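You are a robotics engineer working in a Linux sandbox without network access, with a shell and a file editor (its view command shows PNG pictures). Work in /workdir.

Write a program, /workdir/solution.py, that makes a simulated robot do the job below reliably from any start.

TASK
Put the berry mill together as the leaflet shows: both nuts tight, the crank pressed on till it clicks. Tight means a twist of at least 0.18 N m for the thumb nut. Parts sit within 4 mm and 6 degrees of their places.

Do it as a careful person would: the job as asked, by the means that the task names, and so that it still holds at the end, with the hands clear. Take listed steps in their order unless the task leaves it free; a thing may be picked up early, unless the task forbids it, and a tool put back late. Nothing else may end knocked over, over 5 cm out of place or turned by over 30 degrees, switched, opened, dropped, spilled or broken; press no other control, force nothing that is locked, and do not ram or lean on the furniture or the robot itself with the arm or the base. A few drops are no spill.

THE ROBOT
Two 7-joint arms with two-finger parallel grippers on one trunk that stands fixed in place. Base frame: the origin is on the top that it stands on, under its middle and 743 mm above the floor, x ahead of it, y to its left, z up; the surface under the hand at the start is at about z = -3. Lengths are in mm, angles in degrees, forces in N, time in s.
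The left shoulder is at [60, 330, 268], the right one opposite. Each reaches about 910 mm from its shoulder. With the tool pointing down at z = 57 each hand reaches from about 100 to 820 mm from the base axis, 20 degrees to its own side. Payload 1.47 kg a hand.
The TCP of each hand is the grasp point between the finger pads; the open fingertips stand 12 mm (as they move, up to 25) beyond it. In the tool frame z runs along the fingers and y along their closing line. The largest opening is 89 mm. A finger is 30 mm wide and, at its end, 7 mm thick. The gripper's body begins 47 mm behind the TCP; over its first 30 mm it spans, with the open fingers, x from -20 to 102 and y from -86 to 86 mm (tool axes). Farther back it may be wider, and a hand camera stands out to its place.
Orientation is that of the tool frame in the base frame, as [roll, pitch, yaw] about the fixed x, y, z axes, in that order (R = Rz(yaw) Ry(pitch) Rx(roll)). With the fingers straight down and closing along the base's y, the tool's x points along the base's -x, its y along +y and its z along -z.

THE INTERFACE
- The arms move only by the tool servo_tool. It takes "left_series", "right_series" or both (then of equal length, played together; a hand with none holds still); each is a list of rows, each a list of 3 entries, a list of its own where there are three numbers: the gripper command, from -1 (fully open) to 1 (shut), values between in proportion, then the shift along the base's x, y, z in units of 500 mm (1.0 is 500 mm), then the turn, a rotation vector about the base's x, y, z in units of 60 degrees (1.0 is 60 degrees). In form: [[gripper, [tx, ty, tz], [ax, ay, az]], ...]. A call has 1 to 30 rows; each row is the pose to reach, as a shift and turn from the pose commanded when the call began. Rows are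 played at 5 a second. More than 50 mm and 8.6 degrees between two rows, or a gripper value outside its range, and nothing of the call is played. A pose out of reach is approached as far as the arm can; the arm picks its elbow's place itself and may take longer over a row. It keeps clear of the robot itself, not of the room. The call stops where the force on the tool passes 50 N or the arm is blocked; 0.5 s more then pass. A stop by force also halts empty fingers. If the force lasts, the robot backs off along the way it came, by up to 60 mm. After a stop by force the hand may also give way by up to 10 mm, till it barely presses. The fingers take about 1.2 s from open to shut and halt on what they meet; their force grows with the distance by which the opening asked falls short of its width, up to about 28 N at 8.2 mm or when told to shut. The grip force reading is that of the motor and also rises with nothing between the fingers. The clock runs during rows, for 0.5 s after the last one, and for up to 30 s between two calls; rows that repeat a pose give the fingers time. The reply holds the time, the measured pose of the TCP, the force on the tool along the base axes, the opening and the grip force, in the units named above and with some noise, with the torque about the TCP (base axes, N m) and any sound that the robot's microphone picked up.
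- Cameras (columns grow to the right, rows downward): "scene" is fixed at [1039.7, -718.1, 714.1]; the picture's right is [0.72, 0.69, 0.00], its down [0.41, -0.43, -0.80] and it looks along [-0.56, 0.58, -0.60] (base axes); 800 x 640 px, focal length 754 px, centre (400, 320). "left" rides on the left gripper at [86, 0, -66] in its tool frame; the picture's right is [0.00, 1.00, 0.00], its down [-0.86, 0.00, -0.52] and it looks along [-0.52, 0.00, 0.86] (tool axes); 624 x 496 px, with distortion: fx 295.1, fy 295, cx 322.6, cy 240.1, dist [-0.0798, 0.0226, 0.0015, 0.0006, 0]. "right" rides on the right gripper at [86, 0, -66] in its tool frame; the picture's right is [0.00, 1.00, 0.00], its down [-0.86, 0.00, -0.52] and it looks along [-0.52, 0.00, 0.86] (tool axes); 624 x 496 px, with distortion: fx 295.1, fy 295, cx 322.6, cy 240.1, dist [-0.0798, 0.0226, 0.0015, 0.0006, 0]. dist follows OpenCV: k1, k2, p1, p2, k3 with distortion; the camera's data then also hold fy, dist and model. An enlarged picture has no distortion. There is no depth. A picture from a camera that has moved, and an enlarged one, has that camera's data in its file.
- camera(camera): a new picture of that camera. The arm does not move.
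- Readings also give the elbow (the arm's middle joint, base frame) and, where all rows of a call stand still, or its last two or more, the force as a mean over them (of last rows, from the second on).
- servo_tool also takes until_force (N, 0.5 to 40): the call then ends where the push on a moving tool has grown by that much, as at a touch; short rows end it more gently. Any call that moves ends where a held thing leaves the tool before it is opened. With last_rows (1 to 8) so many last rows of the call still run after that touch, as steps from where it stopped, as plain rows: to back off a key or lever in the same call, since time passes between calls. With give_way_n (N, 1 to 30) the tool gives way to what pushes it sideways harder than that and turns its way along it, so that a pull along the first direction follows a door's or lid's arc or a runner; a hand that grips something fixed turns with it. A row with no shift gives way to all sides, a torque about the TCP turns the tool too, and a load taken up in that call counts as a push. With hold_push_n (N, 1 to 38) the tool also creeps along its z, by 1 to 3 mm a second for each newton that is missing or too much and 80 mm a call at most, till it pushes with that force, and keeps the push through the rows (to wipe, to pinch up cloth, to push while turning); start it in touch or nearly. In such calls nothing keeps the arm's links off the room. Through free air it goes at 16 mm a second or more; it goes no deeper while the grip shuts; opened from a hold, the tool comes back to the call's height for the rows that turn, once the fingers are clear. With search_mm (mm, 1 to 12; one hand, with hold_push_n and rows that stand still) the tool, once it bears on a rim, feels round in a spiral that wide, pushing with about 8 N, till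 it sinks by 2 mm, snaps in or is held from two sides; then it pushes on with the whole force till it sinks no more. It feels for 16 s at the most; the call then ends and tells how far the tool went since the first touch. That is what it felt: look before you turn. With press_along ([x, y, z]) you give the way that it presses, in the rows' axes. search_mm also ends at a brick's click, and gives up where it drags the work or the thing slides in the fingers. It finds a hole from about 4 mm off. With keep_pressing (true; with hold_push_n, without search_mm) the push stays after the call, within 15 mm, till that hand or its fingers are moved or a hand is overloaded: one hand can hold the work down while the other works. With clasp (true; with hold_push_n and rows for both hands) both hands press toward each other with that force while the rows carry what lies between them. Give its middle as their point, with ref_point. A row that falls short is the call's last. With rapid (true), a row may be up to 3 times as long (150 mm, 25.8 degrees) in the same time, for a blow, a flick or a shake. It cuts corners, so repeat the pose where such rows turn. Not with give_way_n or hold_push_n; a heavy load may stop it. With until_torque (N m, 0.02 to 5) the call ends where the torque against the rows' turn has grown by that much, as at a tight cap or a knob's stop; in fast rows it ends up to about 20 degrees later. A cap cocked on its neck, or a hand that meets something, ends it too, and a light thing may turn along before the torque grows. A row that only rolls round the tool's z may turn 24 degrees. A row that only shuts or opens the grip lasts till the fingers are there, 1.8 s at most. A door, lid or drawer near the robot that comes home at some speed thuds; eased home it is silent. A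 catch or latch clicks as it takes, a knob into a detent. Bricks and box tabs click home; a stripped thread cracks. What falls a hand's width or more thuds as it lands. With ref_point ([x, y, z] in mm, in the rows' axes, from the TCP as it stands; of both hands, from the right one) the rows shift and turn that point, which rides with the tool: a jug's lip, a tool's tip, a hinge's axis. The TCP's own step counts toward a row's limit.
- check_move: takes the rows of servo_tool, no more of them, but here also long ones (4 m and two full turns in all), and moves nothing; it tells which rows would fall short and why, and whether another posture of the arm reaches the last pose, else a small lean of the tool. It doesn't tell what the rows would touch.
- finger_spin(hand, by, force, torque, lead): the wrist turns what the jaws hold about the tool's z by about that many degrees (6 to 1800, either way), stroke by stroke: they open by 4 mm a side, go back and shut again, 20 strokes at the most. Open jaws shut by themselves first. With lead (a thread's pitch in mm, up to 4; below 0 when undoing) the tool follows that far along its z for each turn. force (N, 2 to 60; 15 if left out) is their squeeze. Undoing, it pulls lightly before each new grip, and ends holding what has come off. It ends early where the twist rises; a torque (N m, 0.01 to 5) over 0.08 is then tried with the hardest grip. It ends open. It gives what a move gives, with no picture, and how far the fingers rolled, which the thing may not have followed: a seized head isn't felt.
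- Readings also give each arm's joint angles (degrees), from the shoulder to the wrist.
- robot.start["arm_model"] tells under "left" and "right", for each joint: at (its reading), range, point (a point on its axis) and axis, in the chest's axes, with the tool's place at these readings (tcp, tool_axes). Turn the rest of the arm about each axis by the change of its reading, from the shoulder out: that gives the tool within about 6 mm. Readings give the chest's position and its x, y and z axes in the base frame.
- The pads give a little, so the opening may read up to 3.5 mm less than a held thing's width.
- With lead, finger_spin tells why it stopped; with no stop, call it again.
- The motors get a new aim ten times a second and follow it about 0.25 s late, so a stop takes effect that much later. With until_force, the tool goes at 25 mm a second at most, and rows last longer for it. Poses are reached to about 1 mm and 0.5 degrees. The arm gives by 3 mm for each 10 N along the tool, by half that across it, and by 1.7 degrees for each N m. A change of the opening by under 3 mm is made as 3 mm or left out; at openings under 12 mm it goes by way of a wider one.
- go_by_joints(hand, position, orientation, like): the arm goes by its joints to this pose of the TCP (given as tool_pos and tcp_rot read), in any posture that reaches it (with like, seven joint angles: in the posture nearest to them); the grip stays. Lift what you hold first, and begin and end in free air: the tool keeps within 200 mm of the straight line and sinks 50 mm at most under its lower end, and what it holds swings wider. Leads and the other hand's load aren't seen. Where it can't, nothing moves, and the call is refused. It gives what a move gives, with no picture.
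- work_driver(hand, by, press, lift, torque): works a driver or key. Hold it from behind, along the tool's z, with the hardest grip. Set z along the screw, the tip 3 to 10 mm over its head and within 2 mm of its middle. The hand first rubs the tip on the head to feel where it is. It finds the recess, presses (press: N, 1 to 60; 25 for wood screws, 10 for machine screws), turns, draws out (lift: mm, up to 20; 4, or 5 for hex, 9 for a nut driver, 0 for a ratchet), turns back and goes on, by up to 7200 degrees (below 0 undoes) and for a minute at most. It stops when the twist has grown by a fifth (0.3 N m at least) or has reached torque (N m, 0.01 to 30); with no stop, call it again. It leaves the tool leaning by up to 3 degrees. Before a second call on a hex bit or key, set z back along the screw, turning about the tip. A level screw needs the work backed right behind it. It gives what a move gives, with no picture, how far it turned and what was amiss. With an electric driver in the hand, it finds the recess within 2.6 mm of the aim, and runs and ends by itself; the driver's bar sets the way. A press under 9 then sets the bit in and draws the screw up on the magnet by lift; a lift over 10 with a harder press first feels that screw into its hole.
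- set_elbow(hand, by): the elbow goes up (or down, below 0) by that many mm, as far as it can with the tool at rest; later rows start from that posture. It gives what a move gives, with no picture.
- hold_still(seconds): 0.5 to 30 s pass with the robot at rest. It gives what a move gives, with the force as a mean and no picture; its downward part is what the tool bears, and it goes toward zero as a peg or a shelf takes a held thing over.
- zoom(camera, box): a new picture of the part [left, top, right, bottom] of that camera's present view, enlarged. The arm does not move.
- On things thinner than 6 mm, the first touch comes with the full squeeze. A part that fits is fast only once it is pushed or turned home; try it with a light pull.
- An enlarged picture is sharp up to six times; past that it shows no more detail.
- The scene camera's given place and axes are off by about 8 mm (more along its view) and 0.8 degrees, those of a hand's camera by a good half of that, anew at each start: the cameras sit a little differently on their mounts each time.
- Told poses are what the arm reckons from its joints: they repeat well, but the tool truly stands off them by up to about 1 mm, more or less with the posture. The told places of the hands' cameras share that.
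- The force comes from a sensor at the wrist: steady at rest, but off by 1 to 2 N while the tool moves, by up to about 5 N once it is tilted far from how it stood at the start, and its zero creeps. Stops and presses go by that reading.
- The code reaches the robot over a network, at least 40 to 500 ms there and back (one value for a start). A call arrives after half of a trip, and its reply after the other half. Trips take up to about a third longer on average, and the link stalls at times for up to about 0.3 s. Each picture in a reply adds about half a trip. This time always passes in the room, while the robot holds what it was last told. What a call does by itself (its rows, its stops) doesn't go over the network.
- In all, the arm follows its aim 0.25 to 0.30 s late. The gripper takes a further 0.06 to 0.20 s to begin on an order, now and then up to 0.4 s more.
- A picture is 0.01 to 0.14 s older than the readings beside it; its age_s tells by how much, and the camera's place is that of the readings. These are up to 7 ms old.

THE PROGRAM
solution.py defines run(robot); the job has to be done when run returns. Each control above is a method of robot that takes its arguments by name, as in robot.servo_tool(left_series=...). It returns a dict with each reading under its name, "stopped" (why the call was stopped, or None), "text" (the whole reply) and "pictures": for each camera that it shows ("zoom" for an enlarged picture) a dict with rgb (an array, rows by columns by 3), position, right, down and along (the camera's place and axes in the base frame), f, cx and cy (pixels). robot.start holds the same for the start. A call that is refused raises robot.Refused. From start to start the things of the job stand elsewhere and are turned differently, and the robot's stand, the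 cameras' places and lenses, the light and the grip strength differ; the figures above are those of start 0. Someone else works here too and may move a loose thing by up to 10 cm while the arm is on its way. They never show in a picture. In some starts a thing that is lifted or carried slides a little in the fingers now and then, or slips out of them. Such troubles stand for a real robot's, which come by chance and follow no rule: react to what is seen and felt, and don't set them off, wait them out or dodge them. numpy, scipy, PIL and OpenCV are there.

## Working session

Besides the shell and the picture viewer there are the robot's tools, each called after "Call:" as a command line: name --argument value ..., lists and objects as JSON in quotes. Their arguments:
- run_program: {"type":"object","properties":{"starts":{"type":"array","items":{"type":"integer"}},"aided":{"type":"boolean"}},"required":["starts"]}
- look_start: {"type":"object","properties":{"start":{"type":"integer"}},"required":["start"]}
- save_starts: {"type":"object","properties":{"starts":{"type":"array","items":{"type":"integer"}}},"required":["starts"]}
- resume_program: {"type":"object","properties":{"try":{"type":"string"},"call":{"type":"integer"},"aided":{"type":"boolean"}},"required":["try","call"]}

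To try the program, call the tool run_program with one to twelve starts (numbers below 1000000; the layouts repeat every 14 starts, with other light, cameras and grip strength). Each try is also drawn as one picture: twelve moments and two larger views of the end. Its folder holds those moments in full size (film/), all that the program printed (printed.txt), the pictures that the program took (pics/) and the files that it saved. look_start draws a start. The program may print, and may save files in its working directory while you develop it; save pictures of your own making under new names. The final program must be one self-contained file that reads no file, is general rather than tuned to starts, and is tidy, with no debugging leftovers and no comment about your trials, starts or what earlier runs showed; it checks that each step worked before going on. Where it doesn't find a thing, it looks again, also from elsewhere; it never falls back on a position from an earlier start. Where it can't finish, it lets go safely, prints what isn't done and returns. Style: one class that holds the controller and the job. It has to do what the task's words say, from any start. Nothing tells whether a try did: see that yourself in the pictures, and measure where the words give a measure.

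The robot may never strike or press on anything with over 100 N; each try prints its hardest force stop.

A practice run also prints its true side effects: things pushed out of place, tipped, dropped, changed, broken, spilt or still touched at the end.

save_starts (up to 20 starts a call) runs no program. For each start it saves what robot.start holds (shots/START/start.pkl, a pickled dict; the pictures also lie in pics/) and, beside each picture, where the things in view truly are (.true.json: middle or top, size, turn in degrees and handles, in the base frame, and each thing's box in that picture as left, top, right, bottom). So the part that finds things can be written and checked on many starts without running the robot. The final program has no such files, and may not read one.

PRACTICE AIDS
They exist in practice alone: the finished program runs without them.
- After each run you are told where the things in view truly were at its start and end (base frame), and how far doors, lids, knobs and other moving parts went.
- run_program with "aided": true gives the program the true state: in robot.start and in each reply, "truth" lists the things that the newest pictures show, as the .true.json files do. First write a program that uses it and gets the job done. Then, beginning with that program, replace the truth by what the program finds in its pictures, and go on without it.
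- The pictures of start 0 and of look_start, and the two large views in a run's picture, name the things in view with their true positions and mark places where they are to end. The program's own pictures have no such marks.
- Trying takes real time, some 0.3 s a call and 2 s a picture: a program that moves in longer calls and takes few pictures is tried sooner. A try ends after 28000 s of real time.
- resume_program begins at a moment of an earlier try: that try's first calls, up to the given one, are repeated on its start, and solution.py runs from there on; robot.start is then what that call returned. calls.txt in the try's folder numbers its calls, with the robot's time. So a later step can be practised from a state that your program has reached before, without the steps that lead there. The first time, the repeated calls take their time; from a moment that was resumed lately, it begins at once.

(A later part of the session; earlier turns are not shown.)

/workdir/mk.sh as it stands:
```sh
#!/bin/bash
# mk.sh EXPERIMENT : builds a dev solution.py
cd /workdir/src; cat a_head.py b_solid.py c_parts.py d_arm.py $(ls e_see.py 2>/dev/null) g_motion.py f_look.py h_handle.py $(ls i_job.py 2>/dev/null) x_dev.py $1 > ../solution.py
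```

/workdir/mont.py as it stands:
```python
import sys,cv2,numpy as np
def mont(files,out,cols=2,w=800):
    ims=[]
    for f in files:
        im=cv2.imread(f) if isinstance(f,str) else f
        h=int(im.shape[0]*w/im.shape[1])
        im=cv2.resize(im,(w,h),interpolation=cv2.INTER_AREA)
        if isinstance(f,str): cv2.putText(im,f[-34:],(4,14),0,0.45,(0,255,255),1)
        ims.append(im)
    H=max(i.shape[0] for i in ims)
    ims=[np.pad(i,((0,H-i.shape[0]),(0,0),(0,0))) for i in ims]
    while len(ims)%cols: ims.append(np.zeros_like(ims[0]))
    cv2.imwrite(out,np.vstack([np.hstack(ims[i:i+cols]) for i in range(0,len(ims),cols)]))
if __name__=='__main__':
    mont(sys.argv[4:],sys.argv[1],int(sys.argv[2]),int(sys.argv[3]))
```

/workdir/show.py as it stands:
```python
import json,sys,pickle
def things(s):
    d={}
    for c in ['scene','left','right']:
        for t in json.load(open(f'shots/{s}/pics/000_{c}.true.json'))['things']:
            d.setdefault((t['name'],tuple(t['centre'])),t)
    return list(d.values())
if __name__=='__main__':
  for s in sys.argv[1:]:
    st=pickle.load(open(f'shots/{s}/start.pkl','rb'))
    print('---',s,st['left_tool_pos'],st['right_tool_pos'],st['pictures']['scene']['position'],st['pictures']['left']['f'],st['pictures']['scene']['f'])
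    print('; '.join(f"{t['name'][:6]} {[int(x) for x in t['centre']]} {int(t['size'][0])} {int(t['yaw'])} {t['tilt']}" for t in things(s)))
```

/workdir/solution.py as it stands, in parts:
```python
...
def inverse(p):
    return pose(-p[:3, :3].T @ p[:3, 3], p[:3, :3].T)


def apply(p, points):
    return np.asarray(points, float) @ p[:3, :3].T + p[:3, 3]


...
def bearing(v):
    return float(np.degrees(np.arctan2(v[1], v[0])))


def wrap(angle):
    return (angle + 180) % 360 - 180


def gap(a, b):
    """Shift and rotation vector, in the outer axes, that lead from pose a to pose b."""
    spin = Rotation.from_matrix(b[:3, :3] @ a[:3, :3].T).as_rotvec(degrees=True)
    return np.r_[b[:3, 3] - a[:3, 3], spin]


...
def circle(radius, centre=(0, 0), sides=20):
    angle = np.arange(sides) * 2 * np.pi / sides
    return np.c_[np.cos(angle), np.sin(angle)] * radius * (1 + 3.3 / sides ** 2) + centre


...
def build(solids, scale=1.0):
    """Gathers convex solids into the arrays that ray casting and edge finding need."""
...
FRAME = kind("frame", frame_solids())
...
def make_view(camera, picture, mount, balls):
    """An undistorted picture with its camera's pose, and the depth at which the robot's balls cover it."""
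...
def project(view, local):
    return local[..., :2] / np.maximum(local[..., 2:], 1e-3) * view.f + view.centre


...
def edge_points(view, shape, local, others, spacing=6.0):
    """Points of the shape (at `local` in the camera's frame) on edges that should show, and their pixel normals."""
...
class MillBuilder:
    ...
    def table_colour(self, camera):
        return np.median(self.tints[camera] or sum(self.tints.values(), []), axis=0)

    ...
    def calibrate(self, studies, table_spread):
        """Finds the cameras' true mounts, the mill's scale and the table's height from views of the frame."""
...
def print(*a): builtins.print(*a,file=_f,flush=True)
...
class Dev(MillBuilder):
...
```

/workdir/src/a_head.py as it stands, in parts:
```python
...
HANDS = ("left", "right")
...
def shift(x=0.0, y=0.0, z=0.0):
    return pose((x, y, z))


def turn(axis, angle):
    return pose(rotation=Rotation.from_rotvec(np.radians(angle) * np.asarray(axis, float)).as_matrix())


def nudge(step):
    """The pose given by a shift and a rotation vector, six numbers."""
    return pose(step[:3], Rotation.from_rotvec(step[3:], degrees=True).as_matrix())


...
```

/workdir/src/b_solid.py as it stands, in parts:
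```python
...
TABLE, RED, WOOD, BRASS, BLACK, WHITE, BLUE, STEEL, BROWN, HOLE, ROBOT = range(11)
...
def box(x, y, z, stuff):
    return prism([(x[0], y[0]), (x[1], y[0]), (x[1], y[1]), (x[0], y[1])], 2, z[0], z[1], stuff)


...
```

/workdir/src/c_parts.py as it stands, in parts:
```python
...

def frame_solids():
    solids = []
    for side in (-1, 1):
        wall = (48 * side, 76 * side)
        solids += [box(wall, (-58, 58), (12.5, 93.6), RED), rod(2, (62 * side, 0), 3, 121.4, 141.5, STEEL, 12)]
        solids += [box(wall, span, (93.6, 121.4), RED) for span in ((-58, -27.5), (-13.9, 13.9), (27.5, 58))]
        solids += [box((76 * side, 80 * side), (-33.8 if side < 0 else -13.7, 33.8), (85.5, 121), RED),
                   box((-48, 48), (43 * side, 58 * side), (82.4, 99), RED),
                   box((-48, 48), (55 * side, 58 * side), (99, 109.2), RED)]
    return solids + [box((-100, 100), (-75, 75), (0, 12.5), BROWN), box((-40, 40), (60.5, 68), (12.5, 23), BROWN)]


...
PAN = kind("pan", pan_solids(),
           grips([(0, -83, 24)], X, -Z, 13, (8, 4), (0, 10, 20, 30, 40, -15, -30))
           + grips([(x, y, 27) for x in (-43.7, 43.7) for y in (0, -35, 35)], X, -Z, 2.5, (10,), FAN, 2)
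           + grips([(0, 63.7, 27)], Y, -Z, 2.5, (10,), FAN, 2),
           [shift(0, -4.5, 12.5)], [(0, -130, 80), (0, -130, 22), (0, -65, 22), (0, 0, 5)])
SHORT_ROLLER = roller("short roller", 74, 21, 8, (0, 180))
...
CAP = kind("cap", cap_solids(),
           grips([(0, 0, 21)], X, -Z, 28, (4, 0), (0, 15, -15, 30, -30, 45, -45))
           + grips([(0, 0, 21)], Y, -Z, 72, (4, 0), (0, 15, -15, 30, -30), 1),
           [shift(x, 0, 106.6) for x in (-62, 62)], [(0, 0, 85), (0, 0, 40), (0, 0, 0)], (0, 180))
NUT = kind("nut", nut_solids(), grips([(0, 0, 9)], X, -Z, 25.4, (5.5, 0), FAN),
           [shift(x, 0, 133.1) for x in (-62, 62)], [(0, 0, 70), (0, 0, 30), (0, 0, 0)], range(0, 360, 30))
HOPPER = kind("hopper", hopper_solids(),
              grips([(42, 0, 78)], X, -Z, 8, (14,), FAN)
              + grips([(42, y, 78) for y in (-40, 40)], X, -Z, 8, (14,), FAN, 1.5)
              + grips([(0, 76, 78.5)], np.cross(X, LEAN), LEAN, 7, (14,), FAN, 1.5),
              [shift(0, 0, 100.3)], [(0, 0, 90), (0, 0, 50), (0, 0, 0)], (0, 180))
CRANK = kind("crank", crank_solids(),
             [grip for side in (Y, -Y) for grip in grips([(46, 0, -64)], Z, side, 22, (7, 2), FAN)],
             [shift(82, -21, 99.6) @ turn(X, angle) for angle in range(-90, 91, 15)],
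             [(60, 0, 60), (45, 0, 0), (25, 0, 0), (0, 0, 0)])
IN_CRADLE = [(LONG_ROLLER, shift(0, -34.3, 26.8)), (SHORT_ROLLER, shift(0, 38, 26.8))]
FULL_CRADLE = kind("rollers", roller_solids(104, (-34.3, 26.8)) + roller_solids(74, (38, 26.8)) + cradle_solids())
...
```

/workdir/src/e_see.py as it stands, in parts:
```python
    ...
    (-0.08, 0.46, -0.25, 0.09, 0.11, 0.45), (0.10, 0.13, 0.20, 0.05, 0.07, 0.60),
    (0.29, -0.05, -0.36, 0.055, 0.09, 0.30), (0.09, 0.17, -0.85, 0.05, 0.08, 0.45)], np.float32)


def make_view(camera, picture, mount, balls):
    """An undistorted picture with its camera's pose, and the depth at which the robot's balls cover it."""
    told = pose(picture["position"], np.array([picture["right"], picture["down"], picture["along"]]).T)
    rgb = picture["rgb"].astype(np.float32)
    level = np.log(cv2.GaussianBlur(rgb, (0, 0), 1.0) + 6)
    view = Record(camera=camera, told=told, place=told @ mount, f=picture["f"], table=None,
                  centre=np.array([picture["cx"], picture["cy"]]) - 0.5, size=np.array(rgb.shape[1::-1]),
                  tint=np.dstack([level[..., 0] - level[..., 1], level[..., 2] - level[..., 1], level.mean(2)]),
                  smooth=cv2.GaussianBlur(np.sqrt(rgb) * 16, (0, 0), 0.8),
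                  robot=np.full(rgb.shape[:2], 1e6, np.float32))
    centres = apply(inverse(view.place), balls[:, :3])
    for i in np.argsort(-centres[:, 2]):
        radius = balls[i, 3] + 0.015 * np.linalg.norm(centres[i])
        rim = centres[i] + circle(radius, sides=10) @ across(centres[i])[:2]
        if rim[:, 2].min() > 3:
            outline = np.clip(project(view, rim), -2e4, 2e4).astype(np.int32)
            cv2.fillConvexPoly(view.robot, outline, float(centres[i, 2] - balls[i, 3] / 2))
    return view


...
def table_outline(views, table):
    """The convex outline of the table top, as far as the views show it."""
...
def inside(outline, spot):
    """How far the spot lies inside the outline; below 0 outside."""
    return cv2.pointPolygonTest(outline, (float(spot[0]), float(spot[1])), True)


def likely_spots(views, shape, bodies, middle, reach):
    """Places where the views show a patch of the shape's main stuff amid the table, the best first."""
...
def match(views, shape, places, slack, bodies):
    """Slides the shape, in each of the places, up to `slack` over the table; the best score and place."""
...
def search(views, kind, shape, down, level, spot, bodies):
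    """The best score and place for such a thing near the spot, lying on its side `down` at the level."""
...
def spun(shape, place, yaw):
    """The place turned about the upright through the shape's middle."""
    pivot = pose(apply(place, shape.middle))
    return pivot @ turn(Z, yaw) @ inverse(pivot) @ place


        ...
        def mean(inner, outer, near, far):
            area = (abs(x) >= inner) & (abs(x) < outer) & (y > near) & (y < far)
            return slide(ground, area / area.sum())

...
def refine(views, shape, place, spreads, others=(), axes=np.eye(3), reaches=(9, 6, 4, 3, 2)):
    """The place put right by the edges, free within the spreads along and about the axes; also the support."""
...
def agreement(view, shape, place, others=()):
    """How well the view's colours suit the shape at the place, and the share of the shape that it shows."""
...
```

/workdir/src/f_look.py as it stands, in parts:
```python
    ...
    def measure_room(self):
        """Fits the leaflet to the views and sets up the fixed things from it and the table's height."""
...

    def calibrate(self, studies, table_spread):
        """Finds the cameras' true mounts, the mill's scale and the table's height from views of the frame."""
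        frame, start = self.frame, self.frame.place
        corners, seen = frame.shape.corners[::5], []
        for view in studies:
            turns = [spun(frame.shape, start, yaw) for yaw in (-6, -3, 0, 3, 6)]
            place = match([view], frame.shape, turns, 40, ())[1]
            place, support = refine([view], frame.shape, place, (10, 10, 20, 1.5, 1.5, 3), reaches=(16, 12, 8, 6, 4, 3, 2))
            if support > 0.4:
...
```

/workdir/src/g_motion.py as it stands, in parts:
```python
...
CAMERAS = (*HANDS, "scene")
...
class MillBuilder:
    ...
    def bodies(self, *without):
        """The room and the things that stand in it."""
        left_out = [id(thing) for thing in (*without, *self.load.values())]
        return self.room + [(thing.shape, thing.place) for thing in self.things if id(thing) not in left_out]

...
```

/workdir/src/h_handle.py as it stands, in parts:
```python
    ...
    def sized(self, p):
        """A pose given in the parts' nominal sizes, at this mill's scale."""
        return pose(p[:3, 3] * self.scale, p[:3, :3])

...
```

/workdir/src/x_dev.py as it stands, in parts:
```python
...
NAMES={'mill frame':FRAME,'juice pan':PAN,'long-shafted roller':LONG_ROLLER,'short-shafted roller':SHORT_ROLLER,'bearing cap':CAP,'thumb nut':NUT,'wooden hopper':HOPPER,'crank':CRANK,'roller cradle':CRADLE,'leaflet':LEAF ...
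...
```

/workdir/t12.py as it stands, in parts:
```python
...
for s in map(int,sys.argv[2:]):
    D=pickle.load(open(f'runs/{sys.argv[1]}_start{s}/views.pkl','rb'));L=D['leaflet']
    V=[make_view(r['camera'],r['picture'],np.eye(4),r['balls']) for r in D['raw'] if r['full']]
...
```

Call:
run_program --starts '[14,1,4,5,6,7,10,11,12,13]'

```text
start 14: the program ran to its end; ended at 70 s after 44 calls; force stops 0; side effects: none; picture: runs/022_start14/film.png
truly, at the start (base frame, mm): mill frame middle [406.0, 66.0, 64.0], turned -68.0 degrees; juice pan middle [608.0, -75.0, 14.0], turned 23.0 degrees; long-shafted roller middle [179.0, -104.0, 22.0], turned -105.0 degrees; short-shafted roller middle [183.0, -36.0, 22.0], turned -105.0 degrees; bearing cap middle [406.0, -130.0, 10.0], turned 32.0 degrees; bearing cap middle [146.0, 101.0, 10.0], turned -63.0 degrees; wooden hopper middle [829.0, -193.0, 39.0], turned -172.0 degrees; thumb nut middle [47.0, 247.0, 5.0], turned -119.0 degrees; thumb nut middle [201.0, 201.0, 5.0], turned 113.0 degrees; crank middle [664.0, 87.0, 8.0], turned -1.0 degrees; leaflet middle [367.0, 331.0, 130.0], turned -4.0 degrees; roller cradle middle [174.0, -70.0, 7.0], turned -15.0 degrees
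truly, at the end (base frame, mm): mill frame middle [406.0, 66.0, 64.0], turned -68.0 degrees; juice pan middle [608.0, -75.0, 14.0], turned 23.0 degrees; long-shafted roller middle [179.0, -104.0, 22.0], turned -105.0 degrees; short-shafted roller middle [183.0, -36.0, 22.0], turned -105.0 degrees; bearing cap middle [406.0, -130.0, 10.0], turned 32.0 degrees; bearing cap middle [146.0, 101.0, 10.0], turned -63.0 degrees; wooden hopper middle [829.0, -193.0, 39.0], turned -172.0 degrees; thumb nut middle [47.0, 247.0, 5.0], turned -119.0 degrees; thumb nut middle [201.0, 201.0, 5.0], turned 113.0 degrees; crank middle [664.0, 87.0, 8.0], turned -1.0 degrees

start 1: the program ran to its end; ended at 76 s after 41 calls; force stops 0; side effects: none; picture: runs/022_start1/film.png
truly, at the start (base frame, mm): mill frame middle [244.0, 314.0, 67.0], turned -94.0 degrees; juice pan middle [155.0, 69.0, 16.0], turned -151.0 degrees; long-shafted roller middle [355.0, 517.0, 25.0], turned -163.0 degrees; short-shafted roller middle [417.0, 551.0, 25.0], turned -163.0 degrees; bearing cap middle [401.0, 161.0, 13.0], turned 166.0 degrees; bearing cap middle [106.0, 477.0, 13.0], turned 139.0 degrees; wooden hopper middle [286.0, -164.0, 42.0], turned 142.0 degrees; thumb nut middle [515.0, 546.0, 7.0], turned -178.0 degrees; thumb nut middle [399.0, 259.0, 7.0], turned 128.0 degrees; crank middle [546.0, 14.0, 10.0], turned -108.0 degrees; roller cradle middle [382.0, 540.0, 9.0], turned -73.0 degrees; leaflet middle [636.0, 297.0, 125.0], turned -89.0 degrees
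truly, at the end (base frame, mm): mill frame middle [244.0, 314.0, 67.0], turned -94.0 degrees; juice pan middle [155.0, 69.0, 16.0], turned -151.0 degrees; long-shafted roller middle [355.0, 517.0, 25.0], turned -163.0 degrees; short-shafted roller middle [417.0, 551.0, 25.0], turned -163.0 degrees; bearing cap middle [401.0, 161.0, 13.0], turned 166.0 degrees; bearing cap middle [106.0, 477.0, 13.0], turned 139.0 degrees; wooden hopper middle [286.0, -164.0, 42.0], turned 142.0 degrees; thumb nut middle [515.0, 546.0, 7.0], turned -178.0 degrees; thumb nut middle [399.0, 259.0, 7.0], turned 128.0 degrees; crank middle [546.0, 14.0, 10.0], turned -108.0 degrees; roller cradle middle [382.0, 540.0, 9.0], turned -73.0 degrees

start 4: the program ran to its end; ended at 70 s after 46 calls; force stops 0; side effects: none; picture: runs/022_start4/film.png
truly, at the start (base frame, mm): mill frame middle [390.0, -177.0, 69.0], turned 30.0 degrees; juice pan middle [418.0, -416.0, 16.0], turned -27.0 degrees; long-shafted roller middle [140.0, -88.0, 25.0], turned -114.0 degrees; short-shafted roller middle [155.0, -17.0, 25.0], turned -114.0 degrees; bearing cap middle [317.0, 168.0, 13.0], turned -113.0 degrees; bearing cap middle [271.0, -2.0, 13.0], turned 38.0 degrees; wooden hopper middle [565.0, -656.0, 43.0], turned -133.0 degrees; thumb nut middle [292.0, 54.0, 7.0], turned -59.0 degrees; thumb nut middle [218.0, 144.0, 7.0], turned -16.0 degrees; crank middle [511.0, -287.0, 10.0], turned -54.0 degrees; leaflet middle [648.0, -6.0, 129.0], turned -45.0 degrees; roller cradle middle [140.0, -51.0, 9.0], turned -24.0 degrees
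truly, at the end (base frame, mm): mill frame middle [390.0, -177.0, 69.0], turned 30.0 degrees; juice pan middle [418.0, -416.0, 16.0], turned -27.0 degrees; long-shafted roller middle [140.0, -88.0, 25.0], turned -114.0 degrees; short-shafted roller middle [155.0, -17.0, 25.0], turned -114.0 degrees; bearing cap middle [317.0, 168.0, 13.0], turned -113.0 degrees; bearing cap middle [271.0, -2.0, 13.0], turned 38.0 degrees; wooden hopper middle [565.0, -656.0, 43.0], turned -133.0 degrees; thumb nut middle [292.0, 54.0, 7.0], turned -59.0 degrees; thumb nut middle [218.0, 144.0, 7.0], turned -16.0 degrees; crank middle [511.0, -287.0, 10.0], turned -54.0 degrees

start 5: the program ran to its end; ended at 73 s after 46 calls; force stops 0; side effects: none; picture: runs/022_start5/film.png
truly, at the start (base frame, mm): mill frame middle [481.0, 83.0, 67.0], turned -165.0 degrees; juice pan middle [638.0, -198.0, 14.0], turned 61.0 degrees; long-shafted roller middle [237.0, -124.0, 23.0], turned -78.0 degrees; short-shafted roller middle [207.0, -57.0, 23.0], turned -78.0 degrees; bearing cap middle [474.0, -147.0, 10.0], turned -91.0 degrees; bearing cap middle [211.0, 90.0, 10.0], turned 61.0 degrees; wooden hopper middle [900.0, 121.0, 41.0], turned -137.0 degrees; thumb nut middle [424.0, 221.0, 5.0], turned -57.0 degrees; thumb nut middle [280.0, 162.0, 5.0], turned 53.0 degrees; crank middle [695.0, 223.0, 8.0], turned 5.0 degrees; leaflet middle [411.0, 362.0, 134.0], turned 2.0 degrees; roller cradle middle [215.0, -94.0, 7.0], turned 12.0 degrees
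truly, at the end (base frame, mm): mill frame middle [481.0, 83.0, 67.0], turned -165.0 degrees; juice pan middle [638.0, -198.0, 14.0], turned 61.0 degrees; long-shafted roller middle [237.0, -124.0, 23.0], turned -78.0 degrees; short-shafted roller middle [207.0, -57.0, 23.0], turned -78.0 degrees; bearing cap middle [474.0, -147.0, 10.0], turned -91.0 degrees; bearing cap middle [211.0, 90.0, 10.0], turned 61.0 degrees; wooden hopper middle [900.0, 121.0, 41.0], turned -137.0 degrees; thumb nut middle [424.0, 221.0, 5.0], turned -57.0 degrees; thumb nut middle [280.0, 162.0, 5.0], turned 53.0 degrees; crank middle [695.0, 223.0, 8.0], turned 5.0 degrees

start 6: the program ran to its end; ended at 61 s after 42 calls; force stops 0; side effects: none; picture: runs/022_start6/film.png
truly, at the start (base frame, mm): mill frame middle [319.0, 249.0, 61.0], turned 177.0 degrees; juice pan middle [176.0, -64.0, 8.0], turned -81.0 degrees; long-shafted roller middle [215.0, 503.0, 17.0], turned 167.0 degrees; short-shafted roller middle [288.0, 501.0, 17.0], turned 167.0 degrees; bearing cap middle [552.0, 439.0, 4.0], turned -122.0 degrees; bearing cap middle [101.0, 147.0, 4.0], turned -169.0 degrees; wooden hopper middle [427.0, -263.0, 35.0], turned 88.0 degrees; thumb nut middle [312.0, 390.0, -1.0], turned -174.0 degrees; thumb nut middle [410.0, 447.0, -1.0], turned 15.0 degrees; crank middle [383.0, -45.0, 1.0], turned -59.0 degrees; leaflet middle [568.0, 132.0, 131.0], turned -87.0 degrees; roller cradle middle [251.0, 509.0, 0.0], turned -103.0 degrees
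truly, at the end (base frame, mm): mill frame middle [319.0, 249.0, 61.0], turned 177.0 degrees; juice pan middle [176.0, -64.0, 8.0], turned -81.0 degrees; long-shafted roller middle [215.0, 503.0, 17.0], turned 167.0 degrees; short-shafted roller middle [288.0, 501.0, 17.0], turned 167.0 degrees; bearing cap middle [552.0, 439.0, 4.0], turned -122.0 degrees; bearing cap middle [101.0, 147.0, 4.0], turned -169.0 degrees; wooden hopper middle [427.0, -263.0, 35.0], turned 88.0 degrees; thumb nut middle [312.0, 390.0, -1.0], turned -174.0 degrees; thumb nut middle [410.0, 447.0, -1.0], turned 15.0 degrees; crank middle [383.0, -45.0, 1.0], turned -59.0 degrees; roller cradle middle [251.0, 509.0, 0.0], turned -103.0 degrees

start 7: the program ran to its end; ended at 62 s after 45 calls; force stops 0; side effects: none; picture: runs/022_start7/film.png
truly, at the start (base frame, mm): mill frame middle [404.0, 14.0, 68.0], turned 46.0 degrees; juice pan middle [272.0, 144.0, 15.0], turned 46.0 degrees; long-shafted roller middle [508.0, 390.0, 25.0], turned 130.0 degrees; short-shafted roller middle [564.0, 345.0, 25.0], turned 130.0 degrees; bearing cap middle [347.0, 199.0, 12.0], turned 49.0 degrees; bearing cap middle [292.0, 366.0, 12.0], turned 59.0 degrees; wooden hopper middle [139.0, -83.0, 42.0], turned -51.0 degrees; thumb nut middle [519.0, 106.0, 6.0], turned -15.0 degrees; thumb nut middle [682.0, 445.0, 6.0], turned 26.0 degrees; crank middle [273.0, -129.0, 9.0], turned -141.0 degrees; leaflet middle [593.0, -99.0, 135.0], turned -137.0 degrees; roller cradle middle [540.0, 373.0, 8.0], turned -140.0 degrees
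truly, at the end (base frame, mm): mill frame middle [404.0, 14.0, 68.0], turned 46.0 degrees; juice pan middle [272.0, 144.0, 15.0], turned 46.0 degrees; long-shafted roller middle [508.0, 390.0, 25.0], turned 130.0 degrees; short-shafted roller middle [564.0, 345.0, 25.0], turned 130.0 degrees; bearing cap middle [347.0, 199.0, 12.0], turned 49.0 degrees; bearing cap middle [292.0, 366.0, 12.0], turned 59.0 degrees; wooden hopper middle [139.0, -83.0, 42.0], turned -51.0 degrees; thumb nut middle [519.0, 106.0, 6.0], turned -15.0 degrees; thumb nut middle [682.0, 445.0, 6.0], turned 26.0 degrees; crank middle [273.0, -129.0, 9.0], turned -141.0 degrees

start 10: the program ran to its end; ended at 77 s after 44 calls; force stops 0; side effects: none; picture: runs/022_start10/film.png
truly, at the start (base frame, mm): mill frame middle [149.0, 70.0, 62.0], turned 106.0 degrees; juice pan middle [369.0, -387.0, 13.0], turned -92.0 degrees; long-shafted roller middle [198.0, 307.0, 21.0], turned -163.0 degrees; short-shafted roller middle [258.0, 341.0, 21.0], turned -163.0 degrees; bearing cap middle [379.0, 247.0, 9.0], turned -2.0 degrees; bearing cap middle [448.0, 198.0, 9.0], turned -134.0 degrees; wooden hopper middle [474.0, 23.0, 38.0], turned -51.0 degrees; thumb nut middle [524.0, 258.0, 4.0], turned -58.0 degrees; thumb nut middle [379.0, 579.0, 4.0], turned 138.0 degrees; crank middle [402.0, -217.0, 7.0], turned -107.0 degrees; leaflet middle [682.0, 114.0, 124.0], turned -83.0 degrees; roller cradle middle [224.0, 330.0, 6.0], turned -73.0 degrees
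truly, at the end (base frame, mm): mill frame middle [149.0, 70.0, 62.0], turned 106.0 degrees; juice pan middle [369.0, -387.0, 13.0], turned -92.0 degrees; long-shafted roller middle [198.0, 307.0, 21.0], turned -163.0 degrees; short-shafted roller middle [258.0, 341.0, 21.0], turned -163.0 degrees; bearing cap middle [379.0, 247.0, 9.0], turned -2.0 degrees; bearing cap middle [448.0, 198.0, 9.0], turned -134.0 degrees; wooden hopper middle [474.0, 23.0, 38.0], turned -51.0 degrees; thumb nut middle [524.0, 258.0, 4.0], turned -58.0 degrees; thumb nut middle [379.0, 579.0, 4.0], turned 138.0 degrees; crank middle [402.0, -217.0, 7.0], turned -107.0 degrees; roller cradle middle [224.0, 330.0, 6.0], turned -73.0 degrees

start 11: the program ran to its end; ended at 80 s after 44 calls; force stops 0; side effects: none; picture: runs/022_start11/film.png
truly, at the start (base frame, mm): mill frame middle [522.0, -68.0, 65.0], turned 170.0 degrees; juice pan middle [556.0, -291.0, 16.0], turned 22.0 degrees; long-shafted roller middle [220.0, -71.0, 25.0], turned -101.0 degrees; short-shafted roller middle [219.0, -3.0, 25.0], turned -101.0 degrees; bearing cap middle [129.0, 129.0, 12.0], turned 151.0 degrees; bearing cap middle [260.0, 133.0, 12.0], turned 110.0 degrees; wooden hopper middle [845.0, -253.0, 41.0], turned 143.0 degrees; thumb nut middle [506.0, 92.0, 7.0], turned -141.0 degrees; thumb nut middle [310.0, -235.0, 7.0], turned -121.0 degrees; crank middle [730.0, -113.0, 10.0], turned 17.0 degrees; roller cradle middle [213.0, -38.0, 9.0], turned -11.0 degrees; leaflet middle [536.0, 246.0, 130.0], turned -21.0 degrees
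truly, at the end (base frame, mm): mill frame middle [522.0, -68.0, 65.0], turned 170.0 degrees; juice pan middle [556.0, -291.0, 16.0], turned 22.0 degrees; long-shafted roller middle [220.0, -71.0, 25.0], turned -101.0 degrees; short-shafted roller middle [219.0, -3.0, 25.0], turned -101.0 degrees; bearing cap middle [129.0, 129.0, 12.0], turned 151.0 degrees; bearing cap middle [260.0, 133.0, 12.0], turned 110.0 degrees; wooden hopper middle [845.0, -253.0, 41.0], turned 143.0 degrees; thumb nut middle [506.0, 92.0, 7.0], turned -141.0 degrees; thumb nut middle [310.0, -235.0, 7.0], turned -121.0 degrees; crank middle [730.0, -113.0, 10.0], turned 17.0 degrees

start 12: the program ran to its end; ended at 53 s after 41 calls; force stops 0; side effects: none; picture: runs/022_start12/film.png
truly, at the start (base frame, mm): mill frame middle [355.0, -199.0, 62.0], turned -85.0 degrees; juice pan middle [469.0, -398.0, 12.0], turned -15.0 degrees; long-shafted roller middle [122.0, -81.0, 21.0], turned -158.0 degrees; short-shafted roller middle [180.0, -41.0, 21.0], turned -158.0 degrees; bearing cap middle [23.0, 148.0, 8.0], turned -62.0 degrees; bearing cap middle [320.0, 16.0, 8.0], turned -128.0 degrees; wooden hopper middle [604.0, -566.0, 38.0], turned -135.0 degrees; thumb nut middle [276.0, 97.0, 3.0], turned -115.0 degrees; thumb nut middle [363.0, 49.0, 3.0], turned 78.0 degrees; crank middle [693.0, -88.0, 5.0], turned -60.0 degrees; leaflet middle [505.0, 165.0, 128.0], turned -39.0 degrees; roller cradle middle [147.0, -55.0, 5.0], turned -68.0 degrees
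truly, at the end (base frame, mm): mill frame middle [355.0, -199.0, 62.0], turned -85.0 degrees; juice pan middle [469.0, -398.0, 12.0], turned -15.0 degrees; long-shafted roller middle [122.0, -81.0, 21.0], turned -158.0 degrees; short-shafted roller middle [180.0, -41.0, 21.0], turned -158.0 degrees; bearing cap middle [23.0, 148.0, 8.0], turned -62.0 degrees; bearing cap middle [320.0, 16.0, 8.0], turned -128.0 degrees; wooden hopper middle [604.0, -566.0, 38.0], turned -135.0 degrees; thumb nut middle [276.0, 97.0, 3.0], turned -115.0 degrees; thumb nut middle [363.0, 49.0, 3.0], turned 78.0 degrees; crank middle [693.0, -88.0, 5.0], turned -60.0 degrees

start 13: the program ran to its end; ended at 71 s after 47 calls; force stops 0; side effects: none; picture: runs/022_start13/film.png
truly, at the start (base frame, mm): mill frame middle [502.0, -193.0, 62.0], turned 142.0 degrees; juice pan middle [733.0, -144.0, 9.0], turned -28.0 degrees; long-shafted roller middle [174.0, -41.0, 18.0], turned -134.0 degrees; short-shafted roller middle [213.0, 22.0, 18.0], turned -134.0 degrees; bearing cap middle [444.0, 21.0, 5.0], turned -66.0 degrees; bearing cap middle [132.0, 190.0, 5.0], turned 105.0 degrees; wooden hopper middle [913.0, -158.0, 36.0], turned -163.0 degrees; thumb nut middle [592.0, 73.0, -1.0], turned -53.0 degrees; thumb nut middle [366.0, 7.0, -1.0], turned 44.0 degrees; crank middle [722.0, 21.0, 2.0], turned 1.0 degrees; leaflet middle [559.0, 248.0, 120.0], turned -18.0 degrees; roller cradle middle [187.0, -6.0, 1.0], turned -44.0 degrees
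truly, at the end (base frame, mm): mill frame middle [502.0, -193.0, 62.0], turned 142.0 degrees; juice pan middle [733.0, -144.0, 9.0], turned -28.0 degrees; long-shafted roller middle [174.0, -41.0, 18.0], turned -134.0 degrees; short-shafted roller middle [213.0, 22.0, 18.0], turned -134.0 degrees; bearing cap middle [444.0, 21.0, 5.0], turned -66.0 degrees; bearing cap middle [132.0, 190.0, 5.0], turned 105.0 degrees; wooden hopper middle [913.0, -158.0, 36.0], turned -163.0 degrees; thumb nut middle [592.0, 73.0, -1.0], turned -53.0 degrees; thumb nut middle [366.0, 7.0, -1.0], turned 44.0 degrees; crank middle [722.0, 21.0, 2.0], turned 1.0 degrees
```

```bash
cd /workdir && cat > off.py <<'E'
exec(open('solution.py').read())
from show import things
import sys,glob
RUNS={s:f'runs/022_start{s}' for s in (14,1,4,5,6,7,10,11,12,13)}|{s:f'runs/020_start{s}' for s in (0,2,3,8,9)}
def load(s):
    D=pickle.load(open(RUNS[s]+'/views.pkl','rb'));st=pickle.load(open(f'shots/{s}/start.pkl','rb'));m=Dev(Record(start=st))
    V=[make_view(r['camera'],r['picture'],np.eye(4),r['balls']) for r in D['raw']];m.tints=D['tints']
    for v,r in zip(V,D['raw']): v.table=m.table_colour(v.camera);v.rgb=r['picture']['rgb'];v.tool=r['tool']
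    m.views=[V[i] for i in D['views']];m.leaflet=D['leaflet'];m.scale=.96;m.floor=150
    m.frame=Record(kind=FRAME,shape=build(FRAME.solids,.96),place=D['frame'],seat=None,hold=None);m.things=[m.frame]
    m.T=things(s);return m,[V[i] for i in D['studies']]
def draw(v,bodies,crop=None):
    im=np.sqrt(v.rgb[...,::-1]*255.).astype(np.uint8).copy()
    for sh,p in bodies:
        loc=inverse(v.place)@p;pts,n=edge_points(v,sh,loc,[b for b in bodies if b[1] is not p],3.)
        for q in project(v,apply(loc,pts)): cv2.circle(im,(int(q[0]*8),int(q[1]*8)),5,(0,255,255),-1,shift=3)
    return im
E
cat > t13.py <<'E'
exec(open('off.py').read())
for s in map(int,sys.argv[1:]):
    m,st=load(s);t=time.time();m.calibrate(st,10);f=[t for t in m.T if t['name']=='mill frame'][0]
    print(s,len(st),'scale %.3f/%.3f'%(m.scale,f['size'][0]/200),'z %.1f'%m.table,f['foot_top_z'][0],'xy',(m.frame.place[:2,3]-f['centre'][:2]).round(1),'yaw %.1f'%wrap(bearing(m.frame.place[:3,0])-f['yaw']),[gap(np.eye(4),v)[:3].round().astype(int).tolist() for v in m.mounts.values()],'%.0fs'%(time.time()-t))
E
export OMP_NUM_THREADS=1 OPENBLAS_NUM_THREADS=1; (python3 t13.py 14 1 4 5 6 > o1.txt &  python3 t13.py 7 10 11 12 13 > o2.txt; wait); cat o1.txt o2.txt; python3 -c "
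from show import things
print([t for t in things(4) if t['name']=='mill frame'])"; cat > t14.py <<'E'
exec(open('off.py').read())
from mont import mont
m,st=load(int(sys.argv[1]));m.calibrate(st,10)
mont([draw(v,[(m.frame.shape,m.frame.place)]) for v in st[:6]],'v/a.png',3,560)
E
python3 t14.py 4
```

```text
14 9 scale 0.938/0.940 z -1.0 -3.0 xy [-0.1 -0.3] yaw -179.8 [[4, 2, 1], [-2, -1, -2], [-12, 5, 2]] 1s
1 7 scale 0.949/0.950 z 4.5 -1.0 xy [-0. -1.] yaw -0.3 [[-1, 3, -9], [0, 7, -8], [3, -22, -2]] 1s
4 8 scale 0.979/0.980 z 4.9 -1.0 xy [-0.1 -0.1] yaw 0.9 [[1, 6, -16], [-4, 5, -4], [0, -6, -14]] 1s
5 9 scale 0.993/0.995 z -5.3 -3.0 xy [-0.4  0.3] yaw -0.2 [[2, 1, 12], [-2, 1, 5], [-5, -6, -19]] 1s
6 8 scale 0.979/0.985 z -10.8 -9.0 xy [ 0.5 -1.2] yaw -0.4 [[-6, -1, 14], [-3, -5, -2], [-2, -1, 9]] 1s
7 9 scale 0.976/0.980 z -4.0 -2.0 xy [-0.6  0.1] yaw 180.0 [[-1, -2, -6], [-1, -4, 0], [-6, -10, -3]] 1s
10 8 scale 0.927/0.925 z 13.0 -3.0 xy [ 1.5 -0.1] yaw -179.6 [[-2, 9, -16], [-15, 6, -11], [-4, 1, -19]] 1s
11 9 scale 0.925/0.925 z -1.9 0.0 xy [ 0.1 -0.3] yaw -0.2 [[-4, 0, -1], [2, -2, 1], [-6, -2, 31]] 1s
12 8 scale 0.945/0.950 z -14.4 -5.0 xy [-0.4  0.4] yaw -0.8 [[-2, -6, 4], [-1, -2, 5], [0, 0, 0]] 1s
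13 9 scale 0.996/1.000 z -8.1 -9.0 xy [ 0.1 -0.9] yaw 0.3 [[-1, 0, -5], [-1, -2, 7], [0, 0, 0]] 1s
[{'name': 'mill frame', 'centre': [390.0, -177.0, 69.0], 'size': [196.0, 147.0, 139.0], 'yaw': 30.0, 'tilt': 0, 'foot_top_z': [-1.0, 138.0], 'box': [247, 239, 395, 388]}]
```

View /workdir/v/a.png

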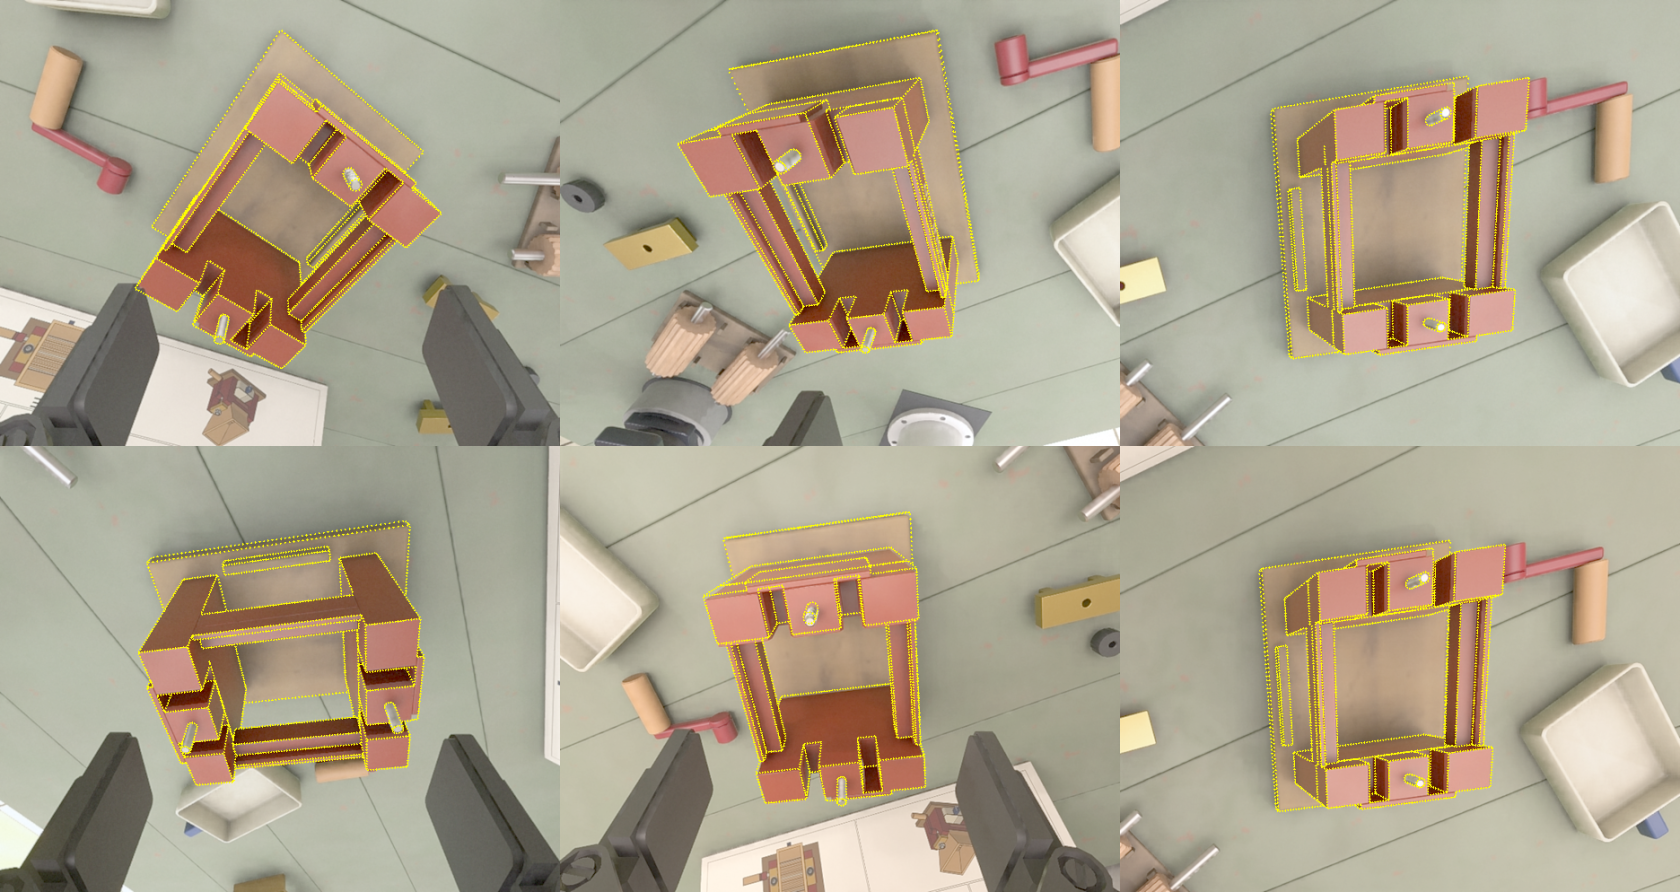

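```bash
cd /workdir && python3 - <<'E'
p='src/f_look.py';s=open(p).read()
a=s.index("    def calibrate")
s=s[:a]+'''    def sightings(self, studies):
        """For each view that shows the frame well, where its corners lie in the picture."""
        frame, seen = self.frame, []
        for view in studies:
            turns = [spun(frame.shape, frame.place, yaw) for yaw in (-6, -3, 0, 3, 6)]
            place = match([view], frame.shape, turns, 40, ())[1]
            place, support = refine([view], frame.shape, place, (10, 10, 20, 1.5, 1.5, 3), reaches=WIDE_REACHES)
            if support > 0.4:
                seen.append((view, project(view, apply(inverse(view.place) @ place, frame.shape.corners[::5]))))
        if not all(sum(view.camera == hand for view, _ in seen) >= 2 for hand in HANDS):
            raise RuntimeError("the frame was not seen well enough")
        return seen

    def calibrate(self, seen, post=None):
        """Finds the cameras' true mounts, the mill's scale and the table's height from sightings of the frame
        and, once it has been felt, the height of its posts."""
        start, corners = self.frame.place, build(FRAME.solids).corners[::5]
        spreads = np.r_[30, 30, 10, 5, 0.05, np.tile((5, 5, 7, 0.6, 0.6, 0.6), 2), 9, 9, 14, 1, 1, 1]

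        def mount(numbers, camera):
            return nudge(numbers[5:].reshape(3, 6)[CAMERAS.index(camera)])

        def placed(numbers):
            return shift(*start[:2, 3]) @ shift(*numbers[:3]) @ turn(Z, bearing(start[:3, 0]) + numbers[3])

        def misses(numbers):
            scale = USUAL_SCALE + numbers[4]
            points = apply(placed(numbers), corners * scale)
            felt = 0.0 if post is None else (numbers[2] + POST_HEIGHT * scale - post) * 8
            return np.concatenate([numbers / spreads / 2] + [
                (project(view, apply(inverse(view.told @ mount(numbers, view.camera)), points)) - spots).ravel() / 2
                for view, spots in seen] + [np.full(20, felt / 4)])

        numbers = optimize.least_squares(misses, np.zeros(len(spreads)), loss="soft_l1", x_scale=spreads).x
        self.mounts = {camera: mount(numbers, camera) for camera in CAMERAS}
        self.table, self.scale = numbers[2], USUAL_SCALE + numbers[4]
        self.frame.place, self.frame.shape = placed(numbers), build(FRAME.solids, self.scale)
        for view in self.views + [view for view, _ in seen]:
            view.place, view.table = view.told @ self.mounts[view.camera], self.table_colour(view.camera)

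    def tell_front(self, studies):
        """The frame looks nearly the same turned about; its stop bar and its covers tell which way it stands."""
        frame, best = self.frame, []
        marks, rest = build(FRAME_MARKS, self.scale), build(FRAME.solids[:-len(FRAME_MARKS)], self.scale)
        for place in (frame.place, frame.place @ turn(Z, 180)):
            best.append((refine(studies, marks, place, np.full(6, 0.2), [(rest, place)], reaches=(3, 2))[1], place))
        self.fronts = [round(b[0], 2) for b in best]
        frame.place = max(best, key=lambda pair: pair[0])[1]
'''
open(p,'w').write(s)
p='src/c_parts.py';s=open(p).read()
s=s.replace('''def frame_solids():''','''USUAL_SCALE = 0.96
POST_HEIGHT = 121.4
FRAME_MARKS = [box((-40, 40), (60.5, 68), (12.5, 23), BROWN), box((-80, -76), (-33.8, -13.7), (85.5, 121), RED)]


def frame_solids():''')
s=s.replace("(-33.8 if side < 0 else -13.7, 33.8)","(-13.7, 33.8)").replace("(0, 12.5), BROWN), box((-40, 40), (60.5, 68), (12.5, 23), BROWN)]","(0, 12.5), BROWN)] + FRAME_MARKS")
s=s.replace("(93.6, 121.4), RED)","(93.6, POST_HEIGHT), RED)").replace("3, 121.4, 141.5","3, POST_HEIGHT, 141.5")
open(p,'w').write(s)
p='src/e_see.py';s=open(p).read()
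s=s.replace("def make_view(","WIDE_REACHES = (16, 12, 8, 6, 4, 3, 2)\n\n\ndef make_view(").replace("np.float32)\n\n\nWIDE","np.float32)\nWIDE")
open(p,'w').write(s)
s=open('off.py').read()
s+='''def ready(s):
    m,st=load(s);f=[t for t in m.T if t['name']=='mill frame'][0];m.f=f
    m.calibrate(m.sightings(st),f['foot_top_z'][0]+121.4*f['size'][0]/200);m.tell_front(st);m.st=st;return m
'''
open('off.py','w').write(s)
s=open('t13.py').read().replace("m,st=load(s);t=time.time();m.calibrate(st,10);","t=time.time();m=ready(s);st=m.st;").replace("'%.0fs'","m.fronts,'%.0fs'")
open('t13.py','w').write(s)
E
./mk.sh x10.py; export OMP_NUM_THREADS=1 OPENBLAS_NUM_THREADS=1; (python3 t13.py 14 1 4 5 6 0 2 3 > o1.txt &  python3 t13.py 7 10 11 12 13 8 9 > o2.txt; wait); cat o1.txt o2.txt | sed 's/np.float64//g'
```

```text
14 9 scale 0.939/0.940 z -2.8 -3.0 xy [-0.  -0.3] yaw 0.1 [[4, 1, 3], [-2, -1, -1], [-14, 6, 2]] [(0.48), (0.72)] 1s
1 7 scale 0.949/0.950 z -0.8 -1.0 xy [-0.1 -0.9] yaw -0.5 [[-1, 1, -5], [0, 5, -4], [2, -19, 2]] [(0.66), (0.36)] 1s
4 8 scale 0.978/0.980 z -0.8 -1.0 xy [-0.2 -0.6] yaw 0.5 [[1, 3, -10], [-4, 2, 1], [-4, -2, -10]] [(0.7), (0.31)] 1s
5 9 scale 0.992/0.995 z -2.7 -3.0 xy [-0.5  0.1] yaw -0.1 [[3, 2, 10], [-2, 2, 3], [-5, -7, -20]] [(0.59), (0.27)] 1s
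6 8 scale 0.978/0.985 z -8.2 -9.0 xy [ 0.4 -1.4] yaw -0.3 [[-6, 0, 12], [-4, -4, -4], [-1, -2, 8]] [(0.7), (0.32)] 1s
0 9 scale 0.923/0.940 z -0.9 -3.0 xy [0.1 0.1] yaw 0.2 [[-6, 0, -1], [0, 1, 1], [3, 8, 7]] [(0.84), (0.36)] 1s
2 9 scale 0.997/0.995 z -7.3 -7.0 xy [-0.3  0.5] yaw 0.4 [[2, 1, 3], [-5, 1, -8], [-2, -5, -15]] [(0.71), (0.31)] 1s
3 9 scale 0.935/0.945 z -6.8 -8.0 xy [0.1 0.9] yaw -0.5 [[0, 3, 5], [0, -2, 7], [-8, -12, 13]] [(0.31), (0.71)] 1s
7 9 scale 0.976/0.980 z -1.5 -2.0 xy [-0.6 -0. ] yaw 0.0 [[-1, -1, -7], [-1, -3, -2], [-5, -11, -4]] [(0.26), (0.73)] 2s
10 8 scale 0.922/0.925 z -2.7 -3.0 xy [ 0.2 -0.2] yaw -0.3 [[-3, 0, -1], [-16, -3, 4], [-4, 3, 1]] [(0.29), (0.63)] 1s
11 9 scale 0.925/0.925 z -0.0 0.0 xy [-0.  -0.3] yaw -0.1 [[-4, 1, -2], [2, -1, 0], [-6, -3, 31]] [(0.76), (0.32)] 1s
12 8 scale 0.948/0.950 z -4.8 -5.0 xy [0.2 0.1] yaw -0.1 [[-3, 0, -7], [-1, 3, -4], [0, 0, 0]] [(0.72), (0.28)] 1s
13 9 scale 0.996/1.000 z -8.5 -9.0 xy [ 0.1 -0.9] yaw 0.3 [[-1, 0, -5], [-1, -3, 8], [0, 0, 0]] [(0.74), (0.4)] 1s
8 7 scale 0.897/0.945 z 4.8 -1.0 xy [ 0.2 -0.5] yaw 0.1 [[-5, 2, 13], [2, -1, 5], [-7, -16, 71]] [(0.59), (0.4)] 1s
9 9 scale 0.983/0.950 z -6.0 -2.0 xy [-0.1 -0.4] yaw -0.3 [[-5, -1, 3], [-2, -5, -12], [-7, 3, -23]] [(0.34), (0.59)] 1s
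```

```bash
cd /workdir && python3 - <<'E'
p='src/f_look.py';s=open(p).read()
s=s.replace("np.tile((5, 5, 7, 0.6, 0.6, 0.6), 2), 9, 9, 14, 1, 1, 1]","np.tile((5, 5, 7, 0.6, 0.6, 0.6), 2)]")
s=s.replace("numbers[5:].reshape(3, 6)[CAMERAS.index(camera)]","numbers[5:].reshape(2, 6)[HANDS.index(camera)]")
s=s.replace("self.mounts = {camera: mount(numbers, camera) for camera in CAMERAS}","self.mounts.update({hand: mount(numbers, hand) for hand in HANDS});self.res=[np.abs(r).mean().round(1) for r in np.split(misses(numbers)[len(numbers):-20]*2,len(seen))]")
s+='''
    def add(self, kind, place):
        self.things.append(Record(kind=kind, shape=build(kind.solids, self.scale), place=place, seat=None, hold=None))
        return self.things[-1]

    def settle(self, views, shape, place, others, spread=6.0):
        """Fits a thing that lies on the table to the views that show it best: its place and how well it suits."""
        middle, rated = apply(place, shape.middle), []
        for view in views:
            shown = agreement(view, shape, place, others)[1]
            rated.append((shown * view.f / np.linalg.norm(middle - view.place[:3, 3]) * (view.camera in HANDS or 0.2),
                          len(rated), view))
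        views = [view for worth, _, view in sorted(rated, reverse=True)[:4] if worth > 0.3 * max(rated)[0]]
        if not views:
            return place, 0.0
        first = int(np.clip(max(rated)[0] * spread * 1.5, 4, 16))
        place, support = refine(views, shape, place, (spread, spread, 0.7, 0.2, 0.2, spread), others,
                                reaches=[reach for reach in WIDE_REACHES if reach <= first] + [2])
        suits, shown = np.array([agreement(view, shape, place, others) for view in views]).T
        self.dbg = round(support, 2), round(suits @ shown / (shown.sum() + 0.01), 2)
        return place, support * (suits @ shown) / (shown.sum() + 0.01)

    def candidates(self, kind, views, middle, reach, others, downs):
        """Places on the table, within reach of the middle, where such a thing may lie: (rating, place), best first."""
        shape, found = build(kind.solids, self.scale), []
        level = self.table + shape.middle[2] - shape.corners[:, 2].min()
        spots = likely_spots(views, shape, others, (*middle[:2], level), reach)
        for spot in [spot for spot in spots if inside(self.outline, spot) > 0][:6]:
            for down in downs:
                score, place = search(views, kind, shape, down, self.table, spot, others)
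                if score > 0.25:
                    place, fit = self.settle(views, shape, place, others)
                    found.append((np.sqrt(score * fit), place, round(score, 2), self.dbg))
        return sorted(found, key=lambda pair: -pair[0])
'''
open(p,'w').write(s)
s=open('off.py').read()
s=s.replace("return m,[V[i] for i in D['studies']]","return m,[V[i] for i in D['studies'] if V[i].camera!='scene']")
open('off.py','w').write(s)
s=open('t13.py').read().replace("m.fronts","[float(r) for r in m.res]")
open('t13.py','w').write(s)
E
./mk.sh x10.py; cat > t15.py <<'E'
exec(open('off.py').read())
for s in map(int,sys.argv[1:]):
    m=ready(s);t=time.time();m.measure_room();m.outline=table_outline(m.views,m.table);o=[]
    for kind,n,downs in ((HOPPER,1,[-Z]),(PAN,1,[-Z]),(FULL_CRADLE,1,[-Z]),(CRANK,1,[Y,-Y]),(CAP,2,[-Z]),(NUT,2,[-Z])):
        C=m.candidates(kind,m.views,(400,0),800,m.bodies()[1:],downs);sh=build(kind.solids,m.scale)
        T=[t for t in m.T if NAMES[t['name']] is (kind if kind is not FULL_CRADLE else SHORT_ROLLER)];txt=''
        for i,c in enumerate(C[:n+1]):
            p=apply(c[1],sh.middle) if kind is not FULL_CRADLE else apply(c[1]@m.sized(IN_CRADLE[1][1]),(0,0,0))
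            d=min(np.linalg.norm(p-t['centre']) for t in T)
            txt+=f' {c[0]:.2f}' +(f'/{d:.0f}' if i<n and d>2.5 or i>=n and d<30 else '')+(' |' if i==n-1 else '')
            if i<n: m.add(kind,c[1])
        o.append(kind.name[:3]+txt)
    print(s,'; '.join(o),'%.0fs'%(time.time()-t),flush=True)
E
export OMP_NUM_THREADS=1 OPENBLAS_NUM_THREADS=1; python3 t13.py 10 6 4 | cut -c1-220; (python3 t15.py 14 1 4 5 6 2 3 > o1.txt &  python3 t15.py 7 10 11 12 13 8 9 > o2.txt; wait); cat o1.txt o2.txt
```

```text
10 7 scale 0.922/0.925 z -2.7 -3.0 xy [ 0.2 -0.2] yaw -0.3 [[-3, 0, -1], [-16, -3, 4], [0, 0, 0]] [1.9, 1.9, 5.5, 0.6, 0.4, 0.8, 0.6] 1s
6 7 scale 0.978/0.985 z -8.2 -9.0 xy [ 0.4 -1.4] yaw -0.3 [[-6, 0, 12], [-4, -4, -4], [0, 0, 0]] [0.6, 0.3, 0.6, 0.4, 0.5, 0.3, 0.5] 1s
4 7 scale 0.978/0.980 z -0.8 -1.0 xy [-0.2 -0.6] yaw 0.5 [[1, 3, -10], [-4, 2, 1], [0, 0, 0]] [0.2, 0.1, 0.2, 0.2, 1.2, 0.3, 0.9] 1sTraceback (most recent call last):
  File "/workdir/t15.py", line 13, in <module>
    print(s,'; '.join(o),'%.0fs'%(time.time()-t),flush=True)
    ~~~~~^^^^^^^^^^^^^^^^^^^^^^^^^^^^^^^^^^^^^^^^^^^^^^^^^^^
TypeError: print() got an unexpected keyword argument 'flush'
Traceback (most recent call last):
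  File "/workdir/t15.py", line 13, in <module>
    print(s,'; '.join(o),'%.0fs'%(time.time()-t),flush=True)
    ~~~~~^^^^^^^^^^^^^^^^^^^^^^^^^^^^^^^^^^^^^^^^^^^^^^^^^^^
TypeError: print() got an unexpected keyword argument 'flush'
```

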